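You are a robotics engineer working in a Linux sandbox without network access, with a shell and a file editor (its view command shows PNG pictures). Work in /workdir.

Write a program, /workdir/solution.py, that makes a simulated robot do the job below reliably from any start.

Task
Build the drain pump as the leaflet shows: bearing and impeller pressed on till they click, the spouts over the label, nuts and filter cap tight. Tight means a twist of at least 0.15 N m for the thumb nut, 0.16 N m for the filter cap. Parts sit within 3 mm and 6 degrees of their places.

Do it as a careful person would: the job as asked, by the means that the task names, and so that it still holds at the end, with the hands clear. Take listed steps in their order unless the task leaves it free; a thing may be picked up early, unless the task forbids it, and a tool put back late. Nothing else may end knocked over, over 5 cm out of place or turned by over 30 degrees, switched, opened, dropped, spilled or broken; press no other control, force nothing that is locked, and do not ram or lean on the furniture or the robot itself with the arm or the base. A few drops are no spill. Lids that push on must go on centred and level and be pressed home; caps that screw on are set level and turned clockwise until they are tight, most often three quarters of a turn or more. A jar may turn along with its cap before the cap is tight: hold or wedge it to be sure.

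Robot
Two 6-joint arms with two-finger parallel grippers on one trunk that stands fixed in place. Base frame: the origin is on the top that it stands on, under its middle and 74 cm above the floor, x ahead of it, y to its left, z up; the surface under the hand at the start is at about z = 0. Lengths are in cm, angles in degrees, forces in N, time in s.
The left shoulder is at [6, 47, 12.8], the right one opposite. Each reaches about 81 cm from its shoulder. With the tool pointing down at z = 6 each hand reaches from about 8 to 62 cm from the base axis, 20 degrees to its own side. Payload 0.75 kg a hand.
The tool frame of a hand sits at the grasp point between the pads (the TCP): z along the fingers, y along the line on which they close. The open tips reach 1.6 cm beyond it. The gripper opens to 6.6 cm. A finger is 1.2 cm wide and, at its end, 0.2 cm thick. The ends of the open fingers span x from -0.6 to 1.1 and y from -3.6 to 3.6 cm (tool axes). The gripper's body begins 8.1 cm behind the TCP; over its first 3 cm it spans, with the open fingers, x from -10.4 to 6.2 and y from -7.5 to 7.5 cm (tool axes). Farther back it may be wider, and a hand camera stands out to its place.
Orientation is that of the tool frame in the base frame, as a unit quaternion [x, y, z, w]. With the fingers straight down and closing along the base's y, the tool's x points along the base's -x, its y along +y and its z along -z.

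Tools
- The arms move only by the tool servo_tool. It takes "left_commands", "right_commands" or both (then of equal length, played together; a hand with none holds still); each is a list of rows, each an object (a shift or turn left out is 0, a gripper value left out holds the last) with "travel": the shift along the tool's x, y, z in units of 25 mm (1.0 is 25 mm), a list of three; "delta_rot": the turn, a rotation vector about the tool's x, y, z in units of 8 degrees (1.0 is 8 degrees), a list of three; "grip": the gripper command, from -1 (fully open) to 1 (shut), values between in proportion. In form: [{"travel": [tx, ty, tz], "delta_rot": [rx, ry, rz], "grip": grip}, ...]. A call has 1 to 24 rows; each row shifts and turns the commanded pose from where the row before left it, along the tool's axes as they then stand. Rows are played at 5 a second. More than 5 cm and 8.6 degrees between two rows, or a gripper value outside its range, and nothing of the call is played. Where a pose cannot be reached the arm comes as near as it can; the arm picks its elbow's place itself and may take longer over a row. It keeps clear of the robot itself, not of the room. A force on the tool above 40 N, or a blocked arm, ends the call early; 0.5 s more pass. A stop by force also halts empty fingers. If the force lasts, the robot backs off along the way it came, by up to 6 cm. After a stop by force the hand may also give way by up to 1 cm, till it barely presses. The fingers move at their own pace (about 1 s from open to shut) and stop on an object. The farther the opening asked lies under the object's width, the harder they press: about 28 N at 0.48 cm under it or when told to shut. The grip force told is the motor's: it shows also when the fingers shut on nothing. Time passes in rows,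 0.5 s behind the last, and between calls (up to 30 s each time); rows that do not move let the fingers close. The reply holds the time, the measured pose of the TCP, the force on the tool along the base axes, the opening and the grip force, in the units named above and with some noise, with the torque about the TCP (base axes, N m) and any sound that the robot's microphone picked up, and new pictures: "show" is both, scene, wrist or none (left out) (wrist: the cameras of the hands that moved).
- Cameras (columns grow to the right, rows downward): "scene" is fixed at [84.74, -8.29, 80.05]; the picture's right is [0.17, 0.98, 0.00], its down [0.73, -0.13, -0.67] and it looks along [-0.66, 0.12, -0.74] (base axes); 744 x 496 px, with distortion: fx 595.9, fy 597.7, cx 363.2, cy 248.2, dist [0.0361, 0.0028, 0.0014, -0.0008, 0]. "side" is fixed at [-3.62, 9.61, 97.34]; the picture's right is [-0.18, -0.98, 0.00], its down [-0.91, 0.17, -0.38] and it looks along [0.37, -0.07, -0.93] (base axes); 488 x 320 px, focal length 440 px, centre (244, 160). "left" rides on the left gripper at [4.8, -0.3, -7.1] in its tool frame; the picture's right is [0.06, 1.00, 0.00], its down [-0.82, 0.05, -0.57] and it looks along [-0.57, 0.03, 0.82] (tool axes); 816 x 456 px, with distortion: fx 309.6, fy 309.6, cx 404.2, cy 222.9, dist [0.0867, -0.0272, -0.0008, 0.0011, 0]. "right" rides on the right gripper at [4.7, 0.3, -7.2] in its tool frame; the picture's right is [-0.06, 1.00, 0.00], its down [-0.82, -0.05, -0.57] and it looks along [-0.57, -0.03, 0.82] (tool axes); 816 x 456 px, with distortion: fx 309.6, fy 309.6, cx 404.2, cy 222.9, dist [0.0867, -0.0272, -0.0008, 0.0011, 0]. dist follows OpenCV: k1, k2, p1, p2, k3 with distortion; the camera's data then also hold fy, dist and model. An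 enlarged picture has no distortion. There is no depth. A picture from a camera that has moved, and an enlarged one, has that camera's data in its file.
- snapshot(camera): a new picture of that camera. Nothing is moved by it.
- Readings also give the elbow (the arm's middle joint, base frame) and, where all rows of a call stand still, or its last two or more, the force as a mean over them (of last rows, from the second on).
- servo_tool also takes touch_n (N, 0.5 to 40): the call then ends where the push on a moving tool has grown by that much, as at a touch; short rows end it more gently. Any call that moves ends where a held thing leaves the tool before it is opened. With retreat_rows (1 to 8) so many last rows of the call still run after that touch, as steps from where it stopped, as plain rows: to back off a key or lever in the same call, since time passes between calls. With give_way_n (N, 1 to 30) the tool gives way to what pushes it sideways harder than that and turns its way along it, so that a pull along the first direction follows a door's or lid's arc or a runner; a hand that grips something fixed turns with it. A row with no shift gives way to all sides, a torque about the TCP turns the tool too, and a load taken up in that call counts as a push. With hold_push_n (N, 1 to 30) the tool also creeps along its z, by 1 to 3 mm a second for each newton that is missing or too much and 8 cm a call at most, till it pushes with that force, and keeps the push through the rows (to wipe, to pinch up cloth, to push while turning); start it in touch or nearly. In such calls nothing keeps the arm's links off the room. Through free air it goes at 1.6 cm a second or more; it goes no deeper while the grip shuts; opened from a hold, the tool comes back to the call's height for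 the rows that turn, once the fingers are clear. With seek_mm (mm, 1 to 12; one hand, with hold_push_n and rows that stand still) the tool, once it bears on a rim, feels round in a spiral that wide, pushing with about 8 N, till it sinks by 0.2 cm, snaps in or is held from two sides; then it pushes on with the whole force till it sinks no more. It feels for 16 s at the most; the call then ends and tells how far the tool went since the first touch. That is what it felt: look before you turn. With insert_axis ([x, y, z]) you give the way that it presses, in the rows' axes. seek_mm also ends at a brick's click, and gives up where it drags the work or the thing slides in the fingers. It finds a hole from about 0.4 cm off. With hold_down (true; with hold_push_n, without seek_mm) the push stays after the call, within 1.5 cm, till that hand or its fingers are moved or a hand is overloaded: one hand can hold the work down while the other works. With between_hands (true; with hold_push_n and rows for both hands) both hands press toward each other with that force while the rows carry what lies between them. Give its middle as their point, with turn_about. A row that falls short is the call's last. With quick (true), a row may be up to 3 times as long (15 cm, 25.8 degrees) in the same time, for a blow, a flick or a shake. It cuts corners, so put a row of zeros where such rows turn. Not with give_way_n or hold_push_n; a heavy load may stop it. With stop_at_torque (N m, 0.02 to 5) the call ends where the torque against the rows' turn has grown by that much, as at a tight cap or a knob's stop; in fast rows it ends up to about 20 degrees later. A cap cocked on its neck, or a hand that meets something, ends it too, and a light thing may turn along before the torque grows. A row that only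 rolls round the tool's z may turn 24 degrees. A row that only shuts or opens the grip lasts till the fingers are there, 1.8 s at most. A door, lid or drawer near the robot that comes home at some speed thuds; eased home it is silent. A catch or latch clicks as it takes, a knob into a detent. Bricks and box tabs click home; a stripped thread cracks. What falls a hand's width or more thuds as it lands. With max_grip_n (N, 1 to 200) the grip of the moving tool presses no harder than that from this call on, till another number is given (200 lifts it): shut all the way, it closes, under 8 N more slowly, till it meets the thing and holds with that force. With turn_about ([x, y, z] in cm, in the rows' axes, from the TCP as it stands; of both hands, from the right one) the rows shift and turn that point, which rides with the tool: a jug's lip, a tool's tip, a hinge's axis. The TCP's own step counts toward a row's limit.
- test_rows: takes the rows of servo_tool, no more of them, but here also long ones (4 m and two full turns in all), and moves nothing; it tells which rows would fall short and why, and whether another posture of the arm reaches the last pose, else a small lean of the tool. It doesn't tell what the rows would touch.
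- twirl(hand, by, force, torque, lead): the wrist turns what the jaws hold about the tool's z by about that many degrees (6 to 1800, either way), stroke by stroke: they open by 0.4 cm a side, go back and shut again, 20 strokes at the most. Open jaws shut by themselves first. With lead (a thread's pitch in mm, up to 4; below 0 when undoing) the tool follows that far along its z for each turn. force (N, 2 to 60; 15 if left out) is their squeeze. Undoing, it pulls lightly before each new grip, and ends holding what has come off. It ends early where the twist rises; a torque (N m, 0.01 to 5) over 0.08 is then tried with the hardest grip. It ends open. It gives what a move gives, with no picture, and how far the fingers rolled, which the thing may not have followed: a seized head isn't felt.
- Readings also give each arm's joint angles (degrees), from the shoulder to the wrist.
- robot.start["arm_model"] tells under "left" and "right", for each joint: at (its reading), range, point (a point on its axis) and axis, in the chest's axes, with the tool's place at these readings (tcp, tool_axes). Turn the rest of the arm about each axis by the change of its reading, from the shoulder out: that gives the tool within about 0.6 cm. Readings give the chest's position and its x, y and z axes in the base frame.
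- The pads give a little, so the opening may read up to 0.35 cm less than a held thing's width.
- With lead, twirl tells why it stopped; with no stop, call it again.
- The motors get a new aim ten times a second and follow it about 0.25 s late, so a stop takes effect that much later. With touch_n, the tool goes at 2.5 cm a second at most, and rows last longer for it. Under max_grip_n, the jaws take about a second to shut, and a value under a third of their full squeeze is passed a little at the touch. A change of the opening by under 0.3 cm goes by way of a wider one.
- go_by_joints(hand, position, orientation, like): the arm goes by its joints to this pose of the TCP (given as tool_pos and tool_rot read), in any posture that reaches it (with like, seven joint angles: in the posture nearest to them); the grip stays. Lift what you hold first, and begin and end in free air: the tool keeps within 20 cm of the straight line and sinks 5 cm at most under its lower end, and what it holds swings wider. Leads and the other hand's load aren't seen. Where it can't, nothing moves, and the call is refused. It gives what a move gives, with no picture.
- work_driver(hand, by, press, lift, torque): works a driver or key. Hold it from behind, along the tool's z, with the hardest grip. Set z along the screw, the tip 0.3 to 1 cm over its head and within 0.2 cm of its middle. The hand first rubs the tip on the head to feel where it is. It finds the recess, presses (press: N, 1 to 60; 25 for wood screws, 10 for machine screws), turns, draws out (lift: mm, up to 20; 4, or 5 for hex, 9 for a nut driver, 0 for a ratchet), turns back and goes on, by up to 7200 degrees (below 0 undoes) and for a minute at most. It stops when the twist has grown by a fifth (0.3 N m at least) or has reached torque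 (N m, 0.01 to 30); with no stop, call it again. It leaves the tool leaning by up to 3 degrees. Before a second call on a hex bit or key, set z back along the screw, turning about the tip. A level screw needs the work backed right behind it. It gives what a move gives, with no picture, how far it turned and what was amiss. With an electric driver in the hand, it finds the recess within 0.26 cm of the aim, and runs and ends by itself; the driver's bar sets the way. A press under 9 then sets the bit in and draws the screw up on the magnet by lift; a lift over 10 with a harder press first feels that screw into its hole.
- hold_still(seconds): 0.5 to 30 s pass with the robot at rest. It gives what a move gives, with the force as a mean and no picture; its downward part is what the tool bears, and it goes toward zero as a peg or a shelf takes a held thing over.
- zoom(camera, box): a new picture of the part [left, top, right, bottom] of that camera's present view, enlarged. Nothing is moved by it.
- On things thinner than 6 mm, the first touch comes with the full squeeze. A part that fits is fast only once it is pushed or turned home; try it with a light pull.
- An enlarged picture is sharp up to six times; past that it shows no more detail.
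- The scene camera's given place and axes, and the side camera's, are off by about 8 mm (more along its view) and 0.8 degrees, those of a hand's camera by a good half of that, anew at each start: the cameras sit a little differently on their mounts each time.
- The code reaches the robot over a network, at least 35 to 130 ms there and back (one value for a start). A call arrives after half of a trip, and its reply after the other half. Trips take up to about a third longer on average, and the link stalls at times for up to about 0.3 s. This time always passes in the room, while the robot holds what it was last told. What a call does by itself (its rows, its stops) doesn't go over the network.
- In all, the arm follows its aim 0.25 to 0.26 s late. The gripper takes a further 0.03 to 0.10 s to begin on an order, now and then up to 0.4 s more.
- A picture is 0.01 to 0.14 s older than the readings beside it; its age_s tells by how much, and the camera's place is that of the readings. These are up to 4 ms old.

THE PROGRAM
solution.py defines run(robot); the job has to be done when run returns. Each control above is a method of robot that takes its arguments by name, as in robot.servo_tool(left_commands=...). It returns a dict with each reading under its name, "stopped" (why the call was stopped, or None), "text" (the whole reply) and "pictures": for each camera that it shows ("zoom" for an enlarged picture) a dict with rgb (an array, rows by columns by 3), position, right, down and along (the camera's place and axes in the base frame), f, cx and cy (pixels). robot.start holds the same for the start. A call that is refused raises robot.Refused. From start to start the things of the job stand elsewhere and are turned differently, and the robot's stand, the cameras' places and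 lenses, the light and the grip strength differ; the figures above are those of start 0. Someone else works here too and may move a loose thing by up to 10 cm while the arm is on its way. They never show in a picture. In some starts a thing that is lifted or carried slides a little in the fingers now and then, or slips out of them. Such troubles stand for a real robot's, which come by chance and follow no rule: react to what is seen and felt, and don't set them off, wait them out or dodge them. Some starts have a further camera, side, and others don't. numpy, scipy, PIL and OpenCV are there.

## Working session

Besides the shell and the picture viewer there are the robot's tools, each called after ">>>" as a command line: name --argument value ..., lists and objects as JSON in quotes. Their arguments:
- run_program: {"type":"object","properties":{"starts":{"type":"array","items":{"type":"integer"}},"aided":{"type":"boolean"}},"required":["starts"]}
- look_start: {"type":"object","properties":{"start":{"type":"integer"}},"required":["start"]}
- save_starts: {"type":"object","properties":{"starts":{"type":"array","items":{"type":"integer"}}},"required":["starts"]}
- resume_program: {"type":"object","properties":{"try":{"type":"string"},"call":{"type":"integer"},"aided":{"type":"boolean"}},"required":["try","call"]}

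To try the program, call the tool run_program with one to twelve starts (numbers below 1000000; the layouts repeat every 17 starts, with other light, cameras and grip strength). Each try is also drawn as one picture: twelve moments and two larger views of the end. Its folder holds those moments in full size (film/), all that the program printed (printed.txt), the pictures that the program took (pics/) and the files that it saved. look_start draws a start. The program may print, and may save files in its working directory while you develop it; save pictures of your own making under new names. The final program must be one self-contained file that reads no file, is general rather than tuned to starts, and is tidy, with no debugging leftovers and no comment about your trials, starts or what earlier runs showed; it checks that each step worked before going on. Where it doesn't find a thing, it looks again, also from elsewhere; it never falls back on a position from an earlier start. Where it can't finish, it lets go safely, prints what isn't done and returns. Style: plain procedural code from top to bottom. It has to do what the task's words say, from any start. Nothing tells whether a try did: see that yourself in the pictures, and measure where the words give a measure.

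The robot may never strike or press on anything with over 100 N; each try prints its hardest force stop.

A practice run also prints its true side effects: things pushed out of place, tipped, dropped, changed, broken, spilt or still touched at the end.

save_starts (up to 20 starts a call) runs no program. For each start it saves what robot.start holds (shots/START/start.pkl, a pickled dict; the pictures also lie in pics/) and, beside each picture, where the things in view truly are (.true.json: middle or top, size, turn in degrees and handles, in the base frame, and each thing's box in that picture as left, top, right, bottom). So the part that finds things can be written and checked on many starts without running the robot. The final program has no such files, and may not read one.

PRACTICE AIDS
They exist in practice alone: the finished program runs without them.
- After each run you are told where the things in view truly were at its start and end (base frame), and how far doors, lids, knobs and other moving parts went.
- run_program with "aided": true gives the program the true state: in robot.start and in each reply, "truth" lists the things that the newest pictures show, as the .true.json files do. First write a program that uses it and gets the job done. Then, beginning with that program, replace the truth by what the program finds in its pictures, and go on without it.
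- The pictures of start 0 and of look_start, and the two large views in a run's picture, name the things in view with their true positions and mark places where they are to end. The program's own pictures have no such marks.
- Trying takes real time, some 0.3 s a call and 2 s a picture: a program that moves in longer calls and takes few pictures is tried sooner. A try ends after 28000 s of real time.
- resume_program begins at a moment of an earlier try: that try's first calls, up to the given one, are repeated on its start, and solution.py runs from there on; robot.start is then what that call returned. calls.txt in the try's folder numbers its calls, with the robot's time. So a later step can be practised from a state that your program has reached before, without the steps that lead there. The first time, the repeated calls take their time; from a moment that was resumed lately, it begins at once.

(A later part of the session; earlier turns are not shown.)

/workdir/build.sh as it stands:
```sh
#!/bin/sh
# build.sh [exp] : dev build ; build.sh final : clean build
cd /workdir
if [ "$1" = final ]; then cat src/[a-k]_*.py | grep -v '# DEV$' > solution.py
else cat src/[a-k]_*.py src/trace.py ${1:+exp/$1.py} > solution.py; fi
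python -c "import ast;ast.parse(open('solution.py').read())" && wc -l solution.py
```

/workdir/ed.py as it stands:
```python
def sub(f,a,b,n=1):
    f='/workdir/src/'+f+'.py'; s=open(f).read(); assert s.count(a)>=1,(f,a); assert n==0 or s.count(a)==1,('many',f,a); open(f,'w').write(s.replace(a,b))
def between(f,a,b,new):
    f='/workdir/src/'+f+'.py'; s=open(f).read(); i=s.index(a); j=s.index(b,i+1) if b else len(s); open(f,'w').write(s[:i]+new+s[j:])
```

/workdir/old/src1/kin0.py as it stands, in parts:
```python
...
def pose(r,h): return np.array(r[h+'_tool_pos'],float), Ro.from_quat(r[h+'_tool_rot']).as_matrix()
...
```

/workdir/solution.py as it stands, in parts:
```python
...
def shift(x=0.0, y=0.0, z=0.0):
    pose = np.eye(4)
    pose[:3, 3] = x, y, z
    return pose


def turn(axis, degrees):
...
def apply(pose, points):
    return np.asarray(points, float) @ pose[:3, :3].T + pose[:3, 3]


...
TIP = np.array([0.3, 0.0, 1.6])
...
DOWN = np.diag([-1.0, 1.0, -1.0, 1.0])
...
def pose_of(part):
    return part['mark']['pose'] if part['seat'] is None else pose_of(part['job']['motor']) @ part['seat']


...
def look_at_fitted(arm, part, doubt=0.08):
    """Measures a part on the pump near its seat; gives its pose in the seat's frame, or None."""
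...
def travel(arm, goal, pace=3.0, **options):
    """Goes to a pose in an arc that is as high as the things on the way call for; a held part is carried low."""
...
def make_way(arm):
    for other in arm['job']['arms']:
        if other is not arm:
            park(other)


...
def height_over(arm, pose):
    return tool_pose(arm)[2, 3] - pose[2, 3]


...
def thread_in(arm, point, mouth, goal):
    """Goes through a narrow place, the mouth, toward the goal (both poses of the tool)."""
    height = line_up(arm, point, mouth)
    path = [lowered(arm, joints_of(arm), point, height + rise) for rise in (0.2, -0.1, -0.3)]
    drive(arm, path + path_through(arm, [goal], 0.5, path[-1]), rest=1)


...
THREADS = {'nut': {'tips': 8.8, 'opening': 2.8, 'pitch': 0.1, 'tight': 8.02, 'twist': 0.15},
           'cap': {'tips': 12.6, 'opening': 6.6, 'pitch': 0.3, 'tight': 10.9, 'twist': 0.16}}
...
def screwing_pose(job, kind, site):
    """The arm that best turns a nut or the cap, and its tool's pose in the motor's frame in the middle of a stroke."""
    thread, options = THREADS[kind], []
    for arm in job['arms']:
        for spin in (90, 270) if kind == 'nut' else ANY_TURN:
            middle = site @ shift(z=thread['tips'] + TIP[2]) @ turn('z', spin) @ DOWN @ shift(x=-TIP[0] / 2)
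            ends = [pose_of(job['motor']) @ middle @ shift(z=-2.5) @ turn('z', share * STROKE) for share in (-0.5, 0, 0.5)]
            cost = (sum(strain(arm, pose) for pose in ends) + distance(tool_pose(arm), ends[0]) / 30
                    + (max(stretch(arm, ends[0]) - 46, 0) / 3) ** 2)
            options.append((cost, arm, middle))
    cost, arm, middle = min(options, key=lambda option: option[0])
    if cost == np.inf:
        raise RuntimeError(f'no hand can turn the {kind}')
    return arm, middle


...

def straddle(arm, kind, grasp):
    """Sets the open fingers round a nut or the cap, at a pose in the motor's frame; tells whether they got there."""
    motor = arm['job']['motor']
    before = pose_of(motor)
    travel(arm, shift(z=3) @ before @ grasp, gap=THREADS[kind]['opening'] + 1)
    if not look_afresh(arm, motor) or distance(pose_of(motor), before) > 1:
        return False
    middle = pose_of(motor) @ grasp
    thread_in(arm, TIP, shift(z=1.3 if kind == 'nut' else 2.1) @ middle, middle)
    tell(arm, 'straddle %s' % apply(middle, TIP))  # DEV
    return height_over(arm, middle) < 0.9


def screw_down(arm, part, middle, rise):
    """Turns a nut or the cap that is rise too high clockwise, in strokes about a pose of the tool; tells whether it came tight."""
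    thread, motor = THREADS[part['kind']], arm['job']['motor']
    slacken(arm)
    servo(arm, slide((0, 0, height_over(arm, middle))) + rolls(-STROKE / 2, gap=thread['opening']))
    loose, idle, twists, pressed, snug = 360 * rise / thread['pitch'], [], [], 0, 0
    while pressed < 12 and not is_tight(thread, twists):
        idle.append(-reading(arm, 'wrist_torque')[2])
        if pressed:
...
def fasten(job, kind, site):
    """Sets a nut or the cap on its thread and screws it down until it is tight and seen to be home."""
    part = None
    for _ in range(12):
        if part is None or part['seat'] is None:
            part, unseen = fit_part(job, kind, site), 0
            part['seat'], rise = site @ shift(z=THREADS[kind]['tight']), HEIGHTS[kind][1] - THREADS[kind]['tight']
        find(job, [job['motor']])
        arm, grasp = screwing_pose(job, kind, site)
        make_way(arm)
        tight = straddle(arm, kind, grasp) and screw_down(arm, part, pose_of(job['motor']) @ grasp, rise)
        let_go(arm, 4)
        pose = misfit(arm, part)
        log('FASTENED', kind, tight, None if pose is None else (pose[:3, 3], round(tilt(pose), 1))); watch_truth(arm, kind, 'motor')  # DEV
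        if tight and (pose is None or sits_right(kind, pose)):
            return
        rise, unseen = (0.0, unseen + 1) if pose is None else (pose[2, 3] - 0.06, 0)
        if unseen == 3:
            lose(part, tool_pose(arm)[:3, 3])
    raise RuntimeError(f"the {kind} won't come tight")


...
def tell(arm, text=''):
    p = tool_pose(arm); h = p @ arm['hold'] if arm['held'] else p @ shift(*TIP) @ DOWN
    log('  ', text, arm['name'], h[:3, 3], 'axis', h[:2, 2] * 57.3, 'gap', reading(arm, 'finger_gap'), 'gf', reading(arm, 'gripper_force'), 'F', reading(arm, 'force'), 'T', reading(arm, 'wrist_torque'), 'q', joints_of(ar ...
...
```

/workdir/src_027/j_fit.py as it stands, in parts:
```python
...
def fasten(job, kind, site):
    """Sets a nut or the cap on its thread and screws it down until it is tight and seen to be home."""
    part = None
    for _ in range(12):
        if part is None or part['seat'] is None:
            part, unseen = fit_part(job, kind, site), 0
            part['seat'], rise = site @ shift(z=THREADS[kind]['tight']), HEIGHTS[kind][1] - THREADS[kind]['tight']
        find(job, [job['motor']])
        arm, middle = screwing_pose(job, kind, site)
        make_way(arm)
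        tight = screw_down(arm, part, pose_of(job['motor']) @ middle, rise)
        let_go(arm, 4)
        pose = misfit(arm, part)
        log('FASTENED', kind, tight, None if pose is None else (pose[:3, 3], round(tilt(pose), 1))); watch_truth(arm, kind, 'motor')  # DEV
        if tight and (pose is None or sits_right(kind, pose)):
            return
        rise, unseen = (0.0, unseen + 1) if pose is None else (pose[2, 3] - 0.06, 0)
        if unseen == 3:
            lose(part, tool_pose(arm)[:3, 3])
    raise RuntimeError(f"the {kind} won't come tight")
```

>>> resume_program --try "027_start67" --call 569

```text
start 67: the program crashed; ended at 1082 s after 89 calls; force stops 0; side effects: none; picture: runs/028_start67/film.png
truly, at the start (base frame, cm): pump motor middle [17.2, 2.1, 5.7], turned -90.0 degrees; magnet rotor middle [42.7, 1.3, 4.0], turned -82.0 degrees; seal ring middle [35.3, 17.6, 2.0], turned -90.0 degrees; pump housing middle [43.2, -28.9, 4.7], turned 174.0 degrees; fluff filter middle [35.8, 2.4, 3.5], turned 152.0 degrees; brass bearing middle [28.8, -6.7, 1.5], turned 37.0 degrees; impeller middle [43.6, 13.1, 1.7], turned -175.0 degrees; thumb nut middle [29.8, -35.6, 1.7], turned -153.0 degrees; thumb nut middle [37.8, -9.7, 1.7], turned -35.0 degrees; thumb nut middle [26.7, -11.7, 1.7], turned -46.0 degrees; filter cap middle [18.5, -29.7, 2.9], turned 133.0 degrees; drain pump kit board middle [43.8, -0.9, 0.9], turned -90.0 degrees; leaflet middle [60.9, -0.9, 14.2], turned -90.0 degrees
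truly, at the end (base frame, cm): pump motor middle [23.1, 1.4, 5.6], turned 19.0 degrees; magnet rotor middle [23.5, 0.4, 4.6], turned -114.0 degrees; seal ring middle [23.4, 0.4, 5.8], turned -110.0 degrees; pump housing middle [23.5, 0.3, 9.3], turned 19.0 degrees; fluff filter middle [23.5, 0.4, 11.5], turned 95.0 degrees; brass bearing middle [23.4, 0.4, 5.8], turned -59.0 degrees; impeller middle [23.5, 0.4, 7.2], turned 140.0 degrees; thumb nut middle [21.6, 5.7, 9.7], turned 38.0 degrees; thumb nut middle [28.9, -0.6, 9.7], turned -22.0 degrees; filter cap middle [23.4, 0.4, 13.8], turned -156.0 degrees; drain pump kit board middle [43.9, -0.9, 0.9], turned -90.0 degrees; leaflet middle [60.9, -0.9, 14.2], turned -90.0 degrees
cap True idle -0.1 undoing twists [0.27, 0.21, 0.2, 0.14, 0.06, 0.01, 0.02, 0.02, 0.03, 0.04, 0.02, 0.0, 0.04, 0.04]
nut True idle -0.05 undoing twists [0.26, 0.21, 0.23, 0.19, 0.17, 0.07, 0.07, 0.05, 0.09, 0.1, 0.04, 0.05, 0.02, 0.04]
nut True idle -0.13 undoing twists [0.24, 0.21, 0.16, 0.11, 0.1, 0.08, 0.07, 0.04, 0.01, 0.01, 0.0, 0.03, 0.01, 0.02]
Traceback (most recent call last):
  File "solution.py", line 2174, in run
    ok = straddle(arm, kind, grasp) or straddle(arm, kind, grasp)
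                                       ~~~~~~~~^^^^^^^^^^^^^^^^^^
  File "solution.py", line 1959, in straddle
    before = pose_of(motor)
  File "solution.py", line 764, in pose_of
    return part['mark']['pose'] if part['seat'] is None else pose_of(part['job']['motor']) @ part['seat']
           ~~~~~~~~~~~~^^^^^^^^
TypeError: 'NoneType' object is not subscriptable
```

```bash
cd /workdir; grep "#\|LOSE\|straddle" runs/028_start67/log.txt | cut -c1-200 | tail -30; grep -h " pump s=" runs/027_start*/log.txt | grep -v rough | awk '{print $5}' | sort | uniq -c | head -20
```

```text
[506 988s]  #183 rough pump s=0.65 p=0.59 n=797 [23.57  1.02  0.83] tilt 0.2 d [ 0.5  -0.18 -0.06  0.07 -0.13 -5.59]
[507 988s]  #184 pump s=0.65 p=0.59 n=797 [23.57  1.03  0.81] tilt 0.2 d [ 0.5  -0.18 -0.08  0.09 -0.14 -5.59]
[508 988s]  #185 collar s=0.87 p=0.87 n=220 [25.93 14.09  1.15] tilt 0.7 d [-0.01  0.01  0.21 -0.09 -0.61  0.03]
[510 993s]  #186 pump s=0.51 p=0.49 n=504 [23.57  1.03  0.84] tilt 0.2 d [ 0.01 -0.04 -0.05 -0.04 -0.15 -0.03]
[514 999s]    straddle [23.5   1.18 13.49] left [23.46  1.17 13.43] axis [-0.11 -0.2 ] gap 6.60 gf 0.10 F [3.5, -13.3, 1.8] T [0.13, -0.03, 0.09] q [69.2 28.2 64.5 -0.2 87.4  0.9]
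[535 1018s]  #187 pump s=0.54 p=0.53 n=508 [23.56  1.05  0.86] tilt 0.2 d [-0.01  0.01 -0.03  0.06 -0.13  0.24]
[537 1021s]  #188 pump s=0.63 p=0.60 n=546 [23.59  1.01  0.83] tilt 0.2 d [ 0.04 -0.05 -0.06  0.01 -0.1  -0.02]
[540 1026s]    straddle [21.42  6.36  9.69] left [21.45  6.32  9.56] axis [-0.09 -0.12] gap 3.79 gf 0.00 F [3.9, -7.3, 0.2] T [0.08, 0.07, -0.08] q [69.3 18.2 87.9 -0.1 74.   1.2]
[561 1044s]  #189 pump s=0.67 p=0.61 n=481 [23.61  0.2   0.89] tilt 0.3 d [ 0.03 -0.83 -0.   -0.12 -0.24 -0.9 ]
[564 1052s]  #190 pump s=0.65 p=0.59 n=544 [23.6   0.28  0.89] tilt 0.3 d [ 0.    0.08 -0.01 -0.1  -0.22 -0.32]
[567 1057s]    straddle [19.95 -4.17  9.69] right [20.04 -4.29  9.91] axis [0.01 0.13] gap 3.83 gf 0.00 F [2.5, 9.3, -0.5] T [-0.05, 0.1, 0.08] q [71.7 20.7 83.4 -0.  76.1 21.3]
[589 1077s]  #191 pump s=0.71 p=0.64 n=698 [23.73  0.55  0.85] tilt 0.1 d [ 0.13  0.27 -0.05  0.14  0.03 -0.92]
[591 1081s]  #192 pump s=0.40 p=0.42 n=211 [23.69  0.56  0.82] tilt 0.3 d [-0.04  0.03 -0.07 -0.06  0.33  0.01]
[592 1081s]  #193 rough pump s=0.40 p=0.41 n=209 [23.69  0.57  0.85] tilt 0.4 d [-0.03  0.04 -0.04  0.03  0.4  -0.07]
[593 1081s]  #194 pump s=0.39 p=0.40 n=211 [23.68  0.58  0.87] tilt 0.4 d [-0.04  0.05 -0.02 -0.12  0.43 -0.12]
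[593 1081s] LOSE pump [23.72  0.53  0.89]
      1 s=0.17
      1 s=0.20
      1 s=0.21
      1 s=0.22
      2 s=0.26
      1 s=0.30
      1 s=0.36
      2 s=0.37
      1 s=0.39
      1 s=0.41
      1 s=0.44
      1 s=0.54
      1 s=0.55
      1 s=0.56
      1 s=0.59
      1 s=0.62
      2 s=0.63
      3 s=0.64
      2 s=0.65
      4 s=0.66
```

```bash
cd /workdir; grep " pump s=0.[0-4]" runs/027_start*/log.txt | cut -c1-200; C=2 S=.8 python tv.py 028_start67 186 191 192 194
```

```text
runs/027_start63/log.txt:[368 584s]  #156 pump s=0.37 p=0.39 n=461 [24.14 -3.49  0.89] tilt 0.4 d [-1.24 -0.82 -0.   -0.33  0.08 -4.03]
runs/027_start63/log.txt:[628 1099s]  #239 pump s=0.26 p=0.23 n=321 [24.6  -1.31  0.89] tilt 0.5 d [ 0.08  0.55 -0.   -0.01  0.45  1.97]
runs/027_start65/log.txt:[329 512s]  #136 pump s=0.22 p=0.24 n=458 [23.39  3.28  0.89] tilt 0.6 d [ 0.88 -0.25  0.   -0.11  0.55 -1.05]
runs/027_start65/log.txt:[583 994s]  #215 pump s=0.17 p=0.18 n=270 [24.1   2.48  0.9 ] tilt 0.9 d [-0.41 -0.53  0.   -0.37  0.88  0.22]
runs/027_start65/log.txt:[584 994s]  #216 rough pump s=0.27 p=0.28 n=402 [23.73  0.38  0.92] tilt 0.1 d [-0.79 -2.63  0.02 -0.14  0.08 10.07]
runs/027_start65/log.txt:[585 994s]  #217 pump s=0.44 p=0.45 n=412 [23.67  0.36  0.85] tilt 0.2 d [-0.84 -2.66 -0.05  0.05  0.24 14.05]
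runs/027_start65/log.txt:[640 1093s]  #229 pump s=0.30 p=0.28 n=298 [24.38 -0.05  1.03] tilt 0.2 d [ 0.3  -0.14  0.13  0.09  0.14  2.75]
runs/027_start72/log.txt:[504 847s]  #190 pump s=0.39 p=0.43 n=532 [26.49  1.94  0.85] tilt 0.2 d [ 0.68  0.14 -0.04  0.06  0.08 -0.15]
runs/027_start72/log.txt:[588 990s]  #212 pump s=0.41 p=0.42 n=293 [27.04  1.39  0.86] tilt 1.0 d [ 0.22 -0.16 -0.03  0.57  0.49  1.93]
runs/027_start73/log.txt:[593 1006s]  #208 pump s=0.26 p=0.29 n=305 [24.43 -0.36  1.03] tilt 0.9 d [-0.04 -0.27  0.13 -0.83  0.55  0.72]
runs/027_start76/log.txt:[491 881s]  #171 pump s=0.37 p=0.40 n=219 [24.65 -1.49  0.91] tilt 0.5 d [ 0.11 -0.58  0.01  0.43  0.29 -2.73]
runs/027_start77/log.txt:[353 532s]  #140 pump s=0.20 p=0.22 n=183 [22.22  1.56  0.65] tilt 0.3 d [-0.02  0.98 -0.24  0.04 -0.33 -0.73]
runs/027_start78/log.txt:[635 1167s]  #244 pump s=0.21 p=0.19 n=268 [23.73  2.4   0.76] tilt 1.1 d [-0.59  0.2  -0.13  1.18  0.29 -0.61]
runs/027_start78/log.txt:[681 1228s]  #254 pump s=0.36 p=0.34 n=318 [25.57  1.19  0.98] tilt 1.0 d [ 0.16 -0.43  0.08 -0.65  0.63 -1.47]
```

View /workdir/pics/m.png

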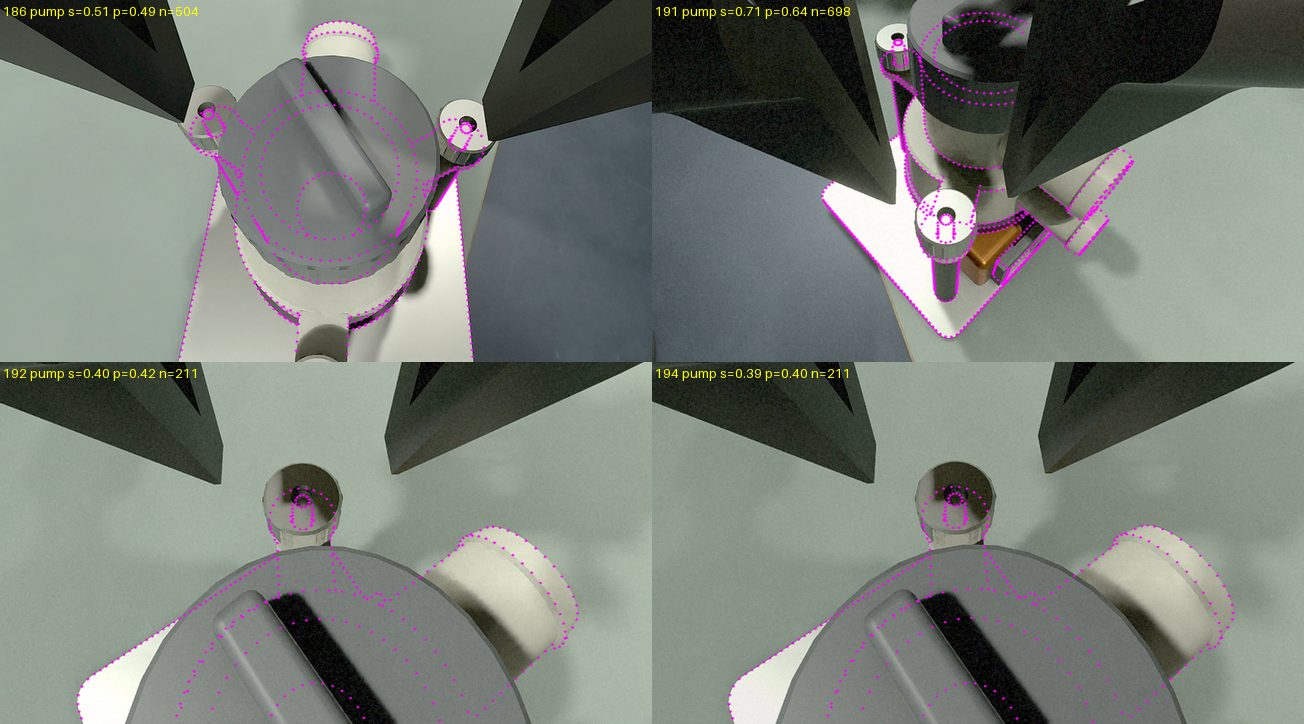

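```bash
cd /workdir; grep -h "fitted nut s=\|fitted cap s=" runs/02[357]_start*/log.txt | awk '{print $5, substr($6,1,5)}' | sort | uniq -c; grep -c "MISFIT.*None\|FASTENED.*None" runs/02[357]_start*/log.txt | grep -v ":0"; grep -h "MISFIT \(nut\|cap\)" runs/027_start*/log.txt | cut -c1-120 | head -50
```

```text
      1 cap s=0.1
      3 cap s=0.2
     22 cap s=0.4
    137 cap s=0.5
    150 cap s=0.6
     39 cap s=0.7
      1 nut s=0.3
      2 nut s=0.5
    219 nut s=0.6
   1401 nut s=0.7
    313 nut s=0.8
[298 427s] MISFIT nut felt True seen (array([-0.02,  0.  ,  0.03]), np.float64(0.4))
[391 615s] MISFIT nut felt True seen (array([ 0.03, -0.01,  0.03]), np.float64(0.2))
[473 790s] MISFIT nut felt True seen (array([-0.02,  0.04,  0.05]), np.float64(0.3))
[591 1015s] MISFIT cap felt True seen (array([-0.02, -0.01, -0.07]), np.float64(0.6))
[267 346s] MISFIT nut felt True seen (array([-0.05,  0.07, -0.04]), np.float64(0.5))
[350 519s] MISFIT nut felt True seen (array([ 0.06, -0.01, -0.  ]), np.float64(0.4))
[434 687s] MISFIT nut felt True seen (array([-0.06, -0.06,  0.05]), np.float64(0.1))
[563 927s] MISFIT cap felt True seen (array([ 0.01,  0.04, -0.08]), np.float64(1.2))
[265 362s] MISFIT nut felt True seen (array([ 0.04,  0.  , -0.01]), np.float64(0.3))
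[350 541s] MISFIT nut felt True seen (array([ 0.01, -0.02,  0.01]), np.float64(0.3))
[432 713s] MISFIT nut felt True seen (array([ 0.01, -0.03,  0.01]), np.float64(0.7))
[571 973s] MISFIT cap felt True seen (array([-0.02, -0.01, -0.05]), np.float64(0.3))
[252 326s] MISFIT nut felt True seen (array([-0.05, -0.02,  0.05]), np.float64(0.7))
[364 536s] MISFIT nut felt True seen (array([ 0.  , -0.01, -0.02]), np.float64(0.6))
[449 707s] MISFIT nut felt True seen (array([-0.02,  0.05,  0.06]), np.float64(0.4))
[559 917s] MISFIT cap felt True seen (array([ 0.04,  0.04, -0.07]), np.float64(0.3))
[242 335s] MISFIT nut felt True seen (array([ 0.  , -0.06,  0.06]), np.float64(0.6))
[334 515s] MISFIT nut felt True seen (array([-0.  ,  0.03,  0.04]), np.float64(0.8))
[416 686s] MISFIT nut felt True seen (array([-0.01, -0.  ,  0.03]), np.float64(0.6))
[527 893s] MISFIT cap felt True seen (array([ 0.01, -0.  , -0.06]), np.float64(0.5))
[260 335s] MISFIT nut felt True seen (array([0.07, 0.01, 0.06]), np.float64(0.6))
[350 524s] MISFIT nut felt True seen (array([-0.04,  0.04,  0.03]), np.float64(0.6))
[438 698s] MISFIT nut felt True seen (array([-0.04, -0.  ,  0.08]), np.float64(0.5))
[545 896s] MISFIT cap felt True seen (array([ 0.  ,  0.02, -0.03]), np.float64(0.6))
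[222 272s] MISFIT nut felt True seen (array([-0.05, -0.03,  0.03]), np.float64(0.3))
[305 442s] MISFIT nut felt True seen (array([ 0.02, -0.05,  0.04]), np.float64(0.3))
[389 610s] MISFIT nut felt True seen (array([0.03, 0.05, 0.05]), np.float64(1.1))
[503 819s] MISFIT cap felt True seen (array([-0.01,  0.07, -0.03]), np.float64(0.9))
[273 367s] MISFIT nut felt True seen (array([-0.01,  0.01,  0.02]), np.float64(0.9))
[360 545s] MISFIT nut felt True seen (array([-0.01, -0.07,  0.01]), np.float64(0.7))
[440 706s] MISFIT nut felt True seen (array([0.02, 0.06, 0.08]), np.float64(0.7))
[551 909s] MISFIT cap felt True seen (array([ 0.06,  0.03, -0.04]), np.float64(0.6))
[278 352s] MISFIT nut felt True seen (array([ 0.05, -0.  ,  0.03]), np.float64(0.5))
[360 523s] MISFIT nut felt True seen (array([-0.  ,  0.03,  0.04]), np.float64(0.8))
[450 708s] MISFIT nut felt True seen (array([-0.01, -0.  ,  0.02]), np.float64(0.3))
[552 915s] MISFIT cap felt True seen (array([ 0.02,  0.03, -0.04]), np.float64(0.6))
[243 352s] MISFIT nut felt True seen (array([-0.02,  0.06,  0.14]), np.float64(0.9))
[325 525s] MISFIT nut felt True seen (array([-0.05, -0.07,  0.1 ]), np.float64(0.4))
[432 740s] MISFIT nut felt True seen (array([0.07, 0.02, 0.03]), np.float64(0.5))
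[537 945s] MISFIT cap felt True seen (array([ 0.01, -0.02, -0.03]), np.float64(0.3))
[270 347s] MISFIT nut felt True seen (array([0.01, 0.06, 0.03]), np.float64(0.3))
[356 532s] MISFIT nut felt True seen (array([ 0.08, -0.06,  0.06]), np.float64(0.3))
[440 704s] MISFIT nut felt True seen (array([-0.  ,  0.01,  0.06]), np.float64(0.4))
[544 900s] MISFIT cap felt True seen (array([ 0.02, -0.02, -0.07]), np.float64(0.4))
[322 545s] MISFIT nut felt True seen (array([0.07, 0.05, 0.04]), np.float64(0.3))
[415 720s] MISFIT nut felt True seen (array([ 0.03, -0.05,  0.03]), np.float64(0.6))
[501 891s] MISFIT nut felt True seen (array([-0.09,  0.  ,  0.02]), np.float64(0.5))
[609 1101s] MISFIT cap felt True seen (array([-0.05, -0.01, -0.07]), np.float64(0.2))
```

```bash
cd /workdir; cat > /tmp/e3.py <<'EOF'
from ed import *
between('j_fit', 'def straddle(', 'def screw_down(', '''def straddle(arm, part, middle):
    """Sets the open fingers round a nut or the cap, if that is still in its place; tells whether the tool got to its pose."""
    travel(arm, shift(z=3) @ middle, gap=THREADS[part['kind']]['opening'] + 1)
    seen = look_at_fitted(arm, part, 0.3)
    if seen is None or np.hypot(*seen[:2, 3]) > 0.7:
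        return False
    thread_in(arm, TIP, shift(z=1.3 if part['kind'] == 'nut' else 2.1) @ middle, middle)
    tell(arm, 'straddle %s' % apply(middle, TIP))  # DEV
    return height_over(arm, middle) < 0.9


''')
sub('j_fit', '''        arm, grasp = screwing_pose(job, kind, site)
        make_way(arm)
        tight = straddle(arm, kind, grasp) and screw_down(arm, part, pose_of(job['motor']) @ grasp, rise)
''', '''        arm, middle = screwing_pose(job, kind, site)
        make_way(arm)
        tight = straddle(arm, part, middle) and screw_down(arm, part, middle, rise)
''')
sub('j_fit', '''    """The arm that best turns a nut or the cap, and its tool's pose in the motor's frame in the middle of a stroke."""
    thread, options = THREADS[kind], []
''', '''    """The arm that best turns a nut or the cap, and its tool's pose in the middle of a stroke."""
    place, options = pose_of(job['motor']) @ site @ shift(z=THREADS[kind]['tips'] + TIP[2]), []
''')
sub('j_fit', '''            middle = site @ shift(z=thread['tips'] + TIP[2]) @ turn('z', spin) @ DOWN @ shift(x=-TIP[0] / 2)
            ends = [pose_of(job['motor']) @ middle @ shift''', '''            middle = place @ turn('z', spin) @ DOWN @ shift(x=-TIP[0] / 2)
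            ends = [middle @ shift''')
EOF
PYTHONPATH=. python /tmp/e3.py; ./build.sh; (python mock.py 2 9 2>&1 | cut -c1-220 | tail -20); ./build.sh final; awk 'length>130' solution.py | wc -l; awk 'length>120' solution.py | wc -l; awk '{ if (length>m) m=length } END {print m}' solution.py
```

```text
2155 solution.py
2  calls 477 t 660 cpu 19 visits 9 reloc ['motor'] drags 0 hits {('motor', None): (6, 121, -0.1), ('housing', 'nut'): (51, 205, -0.3)}
9  calls 499 t 695 cpu 24 visits 10 reloc ['nut', 'motor'] drags 0 hits {('motor', None): (6, 143, -0.1), ('housing', 'nut'): (19, 377, -0.2)}
2054 solution.py
12
82
139
```

```bash
cd /workdir; for f in src/[a-k]_*.py; do awk -v f=$(basename $f .py) 'length>120 && !/# DEV$/ {print f":"NR":"$0}' $f; done
```

```text
b_geom:92:                a, b = apply(solid['place'], [(r * np.cos(angle), r * np.sin(angle), h) for r, h in ((r0, z0), (r1, z1))])
b_geom:100:    """The model's edge points and tangents (its own frame) that the view shows past the screening (model, pose) pairs."""
c_models:13:              lathe([(0, 4.0), (3.7, 4.0), (3.7, 4.59), (2.7, 4.59), (2.7, 5.28), (2.58, 5.4), (2.39, 5.4), (2.39, 4.59),
c_models:19:        solids.append(lathe([(0.59, 0.3), (0.59, 7.63), (0.293, 7.63), (0.293, 9.2), (0.193, 9.3), (0, 9.3)], post, (3,)))
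c_models:26:    solids = [lathe([(0, 0.06), (3.5, 0.06), (3.5, 3.33), (3.3, 3.5), (2.5, 3.5), (2.5, 7.59), (1.98, 7.59), (1.98, 3.5),
c_models:45:    'impeller': make_model([lathe([(0, 1.2), (0.33, 0.03), (1.7, 0.03), (1.7, 0.285), (0.6, 0.285), (0.6, 1.57), (0, 1.57)])]
c_models:46:                           + [box((0.4, 1.695), (-0.113, 0.113), (0.285, 1.51), turn('z', a)) for a in (0, 90, 180, 270)], 0.1),
c_models:51:    'filter': make_model([lathe([(0, 0), (1.7, 0), (1.905, 0.21), (0, 0.21)]), lathe([(1.75, 3.5), (1.75, 0.2)], smooth=(0, 1)),
c_models:65:COLOURS = {'bearing': ((-0.15, 0.7), (-3.0, -0.5)), 'impeller': ((-2.5, -0.4), (-1.5, -0.1)), 'ring': ((0.15, 2.2), (-0.8, 0.2)),
c_models:72:    return [(x, side * (gap / 2 + y), TIP[2] - length) for x in (TIP[0] + 0.515 + 0.19 * length, TIP[0] - 0.515 - 0.355 * length)
c_models:89:        solids.append(block(finger_corners(gap - 0.08, side, -0.06) + finger_corners(gap, side, 7.5), shift(x=0.03), False))
c_models:90:        solids.append(block([(x, side * (gap / 2 + y), z) for x, z in ((1.5, -2.0), (2.6, -3.6), (2.6, -7.5), (-2, -7.5))
d_fit:11:    return {'pose': camera_pose(picture), 'f': float(picture['f']), 'centre': np.array([picture['cx'], picture['cy']]) - 0.5,
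d_fit:79:    """How surely matched edge points show a thing: crowded ones count as one, and edges of all directions must match."""
d_fit:82:    weakest = np.linalg.eigvals(np.linalg.solve(weighted @ normals + np.eye(2), weighted * matched @ normals)).real.min()
d_fit:91:    """Pulls the model's edges onto those of the picture; gives the pose, its information matrix and how well it matches."""
d_fit:132:    """For each of twelve directions, how well (in hundredths) the edge at each pixel of the reduced picture agrees with it."""
d_fit:185:    scale = int(np.clip(round(per_cm * np.ptp(model['points'], axis=0)[:2].mean() ** 0.5 / (32 if slack < 4 else 20)), 1, 8))
d_fit:194:        found += [(value, guess, (cell - reach) * scale) for value, cell in peaks(scores, 3, 3) if not likely or value > 0.08]
d_fit:199:        rivals = [(np.linalg.norm(pixel - place) / per_cm, other) for place, other in examined if np.linalg.norm(pixel - place) < per_cm]
e_arm:14:    job['heard'] += [word.strip(',;') for line in reply['text'].splitlines() if line.startswith('heard') for word in line.split()]
e_arm:94:        rows += [{'travel': (step[:3] / pieces / 2.5).tolist(), 'delta_rot': (np.degrees(step[3:]) / pieces / 8).tolist()}
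e_arm:159:    """Turns waist and elbow, the finest joints, until lowering the shoulder would land a point of the tool on the target."""
f_see:27:    part['mark'], part['seat'] = {'kind': part['kind'], 'pose': pose, 'doubt': doubt, 'level': level, 'column': None}, None
f_see:111:    job['sightings'].append((arm, view['joints'], mark, inverse(view['pose']) @ fit['pose'], axes.T @ information @ axes))
f_see:176:    return [part for part in job['parts'] if located(part) and all(arm['held'] is not carrier(part) for arm in job['arms'])]
f_see:214:    """Measures a part from where the hand stands; gives the proof of its being near where it was expected, or else 0."""
f_see:232:        fits = [search(model, leaning(model, pose, 4)[:7 if unsure else 1], covariance, view, 0.8, screens) for pose in rivals]
f_see:239:    if mark['column'] is None or distance(fit['pose'], mark['pose']) > slack or tilt(inverse(mark['pose']) @ fit['pose']) > 20:
g_room:4:COLUMNS = [(0, 0, (6, 8, 11, 13, 44), (5.2, 4.0, 4.0, 2.7, 2.7))] + [(6, y, (8, 10, 16, 20), (9.0, 7.5, 7.5, 2.0)) for y in (-47, 47)]
g_room:6:                  for x, y, heights, radii in COLUMNS for angle in range(0, 360, 15) for z in range(0, heights[-1] + 1, 2)])
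g_room:37:    return min((local @ piece['planes'][:, :3].T + piece['planes'][:, 3]).max(axis=1).min(initial=9) for piece in blocks)
g_room:45:    """How awkward a pose of the tool is, and how near to things and to the leaflet; infinite where it can't be taken."""
g_room:93:    blocks = hand_blocks(max(reading(arm, 'finger_gap'), options.get('gap', 0)), arm['held'] and arm['held']['model'], arm['hold'])
g_room:94:    fine, coarse = ([start] + [chain(arm, angles)[0] for angles in path_through(arm, [goal], step, joints)] for step in (1.0, pace))
g_room:95:    floor, lower_end = max(unknown_height(arm['job']) + 2, 0 if arm['held'] else BOARD_TOP + 5), min(start[2, 3], goal[2, 3])
g_room:98:        pose[:3, 3] + UP * max(lift_needed(blocks, pose, points, margin), floor - lowest(blocks, pose)) for pose in fine])
g_room:102:        arc.append(within_reach(arm, shift(z=heights.max(initial=lower_end if arm['held'] else pose[2, 3]) - pose[2, 3]) @ pose))
h_find:12:    """The poses in which a part may rest at a place with these tilts; a large part may also stand astride the board's edge."""
h_find:34:    """Whether a part could rest at a pose: short of the leaflet, not in or under another part, nor where grips found nothing.
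h_find:36:    Much smaller parts don't count, since it may have pushed them aside; nor, after a close look, do those not yet made sure of.
h_find:43:        near = other is not part['job']['motor'] and np.linalg.norm(middle - centre_of(other)) < 0.9 * (girth(part) + girth(other))
h_find:61:    """Whether a view may show a part at a pose: its colour is there, the place is open, and no known part is taken for it."""
h_find:64:             if other['checked'] and other['kind'] != 'collar' and 0.6 < girth(other) / girth(part) < 1.7 and girth(part) < 1]
h_find:90:    """Likely fits of a part within slack (cm) of a place; a tipped one is fitted again, more finely, where it seems to be."""
h_find:93:    fits, middles = matches(model, stances(kind, place, tilts), covariance, view, slack, (), 5 if tilts is STANDING else 20, likely), []
h_find:96:        if fit['proof'] > 0.2 and len(middles) < 3 and all(np.linalg.norm(middle - other) > 2 * girth(part) for other in middles):
h_find:146:    arm = arm or min([arm for arm in job['arms'] if not arm['held'] and stretch(arm, shift(*middle)) < 65] or job['arms'],
h_find:152:    poses = [shift(*middle[:2], max(17 + 0.3 * middle[2], unknown_height(job) + 3)) @ turn('z', way) @ shift(x=-back) @ DOWN
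h_find:154:    costs = [strain(arm, pose, blocks, others) + distance(pose, start) / 80 + 2 * (distance(pose, start) < 6) for pose in poses]
h_find:186:        if other['seat'] is None and share_seen(arm, tool_pose(arm), points_of(other)) > (0.4 if other is part else 0.85):
h_find:216:    """Looks for the missing parts in enlarged pictures of the fixed camera, and learns from them how far that is off."""
h_find:234:    """Looks for the missing parts with a hand's camera, at the first place and at all others in view; gives the rest."""
h_find:236:    shown = [k == 0 or share_seen(arm, tool_pose(arm), patch_round(place, 5, [1])) > 0.85 for k, place in enumerate(places)]
i_hand:33:    return shift(z=grip['height']) @ turn('z', spin) @ DOWN @ turn('y', lean) @ shift(-TIP[0], 0, grip['depth'] - TIP[2])
i_hand:46:                repeats = sum(distance(pose, other) < 2 and np.linalg.norm(step_between(pose, other)[3:]) < 0.45 for other in job['tried'])
i_hand:49:                            if reaches(arm, shift(z=2.5) @ pose) and strain(arm, pose @ shift(z=-2.5), blocks, points) < np.inf]
i_hand:58:    """Brings a point of the tool just over where it is at the mouth, a pose of the tool; gives the height of that place.
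i_hand:142:    """The tool's pose that best puts a held part on one of the spots, tilted by the first of the angles that allows it."""
i_hand:151:            costs = [strain(arm, pose, blocks, points) + strain(arm, shift(z=3) @ pose, blocks, points) for pose in poses]
i_hand:191:    """Tries to take a part and put it on one of the spots, as nearly upright as it can; tells whether there is a way."""
i_hand:209:    return tilt(pose) < 2 and all(place[0, 3] > 18 + spare / 2 and reaches(arm, shift(*place[:2, 3], height + spare) @ DOWN)
i_hand:223:    """The poses at which the motor could be worked on, clear of the collar and the stuck parts, each with how cramped it is."""
i_hand:225:    sites = [shift(x, y, BOARD_TOP) @ turn('z', spin) for x in (23, 24.5, 26) for y in np.arange(-3, 3.1, 0.75) for spin in ANY_TURN]
i_hand:231:    """Stands the motor level where both arms reach it, clear of the stuck parts, after moving other parts off that site."""
i_hand:237:            sites = [entry for entry in sites if distance(entry[0], pose) > 2 or angle_between(entry[0][:3, 0], pose[:3, 0]) > 10]
i_hand:243:        costs = [sum(9 if part['kind'] == 'ring' else 1 for part in resting_parts(job) if in_the_way(part, site)) + 2 * cramped
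i_hand:245:                 + 20 * all(strain(arm, site @ grasp) == np.inf for _, arm, _, grasp in ways) for site, cramped in sites]
i_hand:251:            sites = [entry for entry in sites if entry[0] is not site and not any(in_the_way(part, entry[0]) for part in blockers)]
i_hand:255:    """Whether the pump can be lifted: by its spigot until the ring covers that, by its neck once a nut holds the housing."""
i_hand:263:    return job['restored'] < 5 and (tilt(pose) > 3 or distance(pose, job['site']) > limit and not workable(job, pose, 0))
i_hand:273:    way, blocks, points = shift(*(job['site'] - pose_of(motor))[:2, 3]), hand_blocks(STUD_GRIP['opening']), obstacles(job)
i_hand:275:    cost, arm, pose = min(((strain(arm, pose, blocks, points) + strain(arm, shift(z=2) @ way @ pose) + distance(pose, job['site']),
j_fit:64:        if not look_afresh(arm, motor) or distance(pose_of(motor), before) > 1 or tilt(inverse(hold) @ arm['hold']) > 12:
j_fit:117:    return (np.hypot(*pose[:2, 3]) < 0.28 and pose[2, 3] < 0.28 and tilt(pose) < (3 if kind in ('ring', 'housing', 'cap') else 6)
j_fit:233:    """Turns on in short steps while pressing the pump down, and adds their twists to the list; tells whether the grip held."""
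j_fit:251:    return forth[:2] + slide((0, 0, press)) + forth[2:] + 2 * slide((0, 0, -press / 2)) + rolls(-STROKE, gap=thread['opening'])
j_fit:255:    """Sets the open fingers round a nut or the cap, if that is still in its place; tells whether the tool got to its pose."""
j_fit:266:    """Turns a nut or the cap that is rise too high clockwise, in strokes about a pose of the tool; tells whether it came tight."""
j_fit:278:        offset = np.r_[(inverse(tool_pose(arm)) @ pose_of(part) @ seen)[:2, 3] - TIP[:2] / 2, height - np.clip(height, -0.4, 0.1)]
k_main:4:    job = {'robot': robot, 'readings': dict(robot.start), 'heard': [], 'scene': make_lens(robot.start['pictures']['scene']),
k_main:7:    job['parts'] = [{'job': job, 'kind': kind, 'model': MODELS[kind], 'mark': None, 'seat': None, 'checked': False} for kind in KIT]
```

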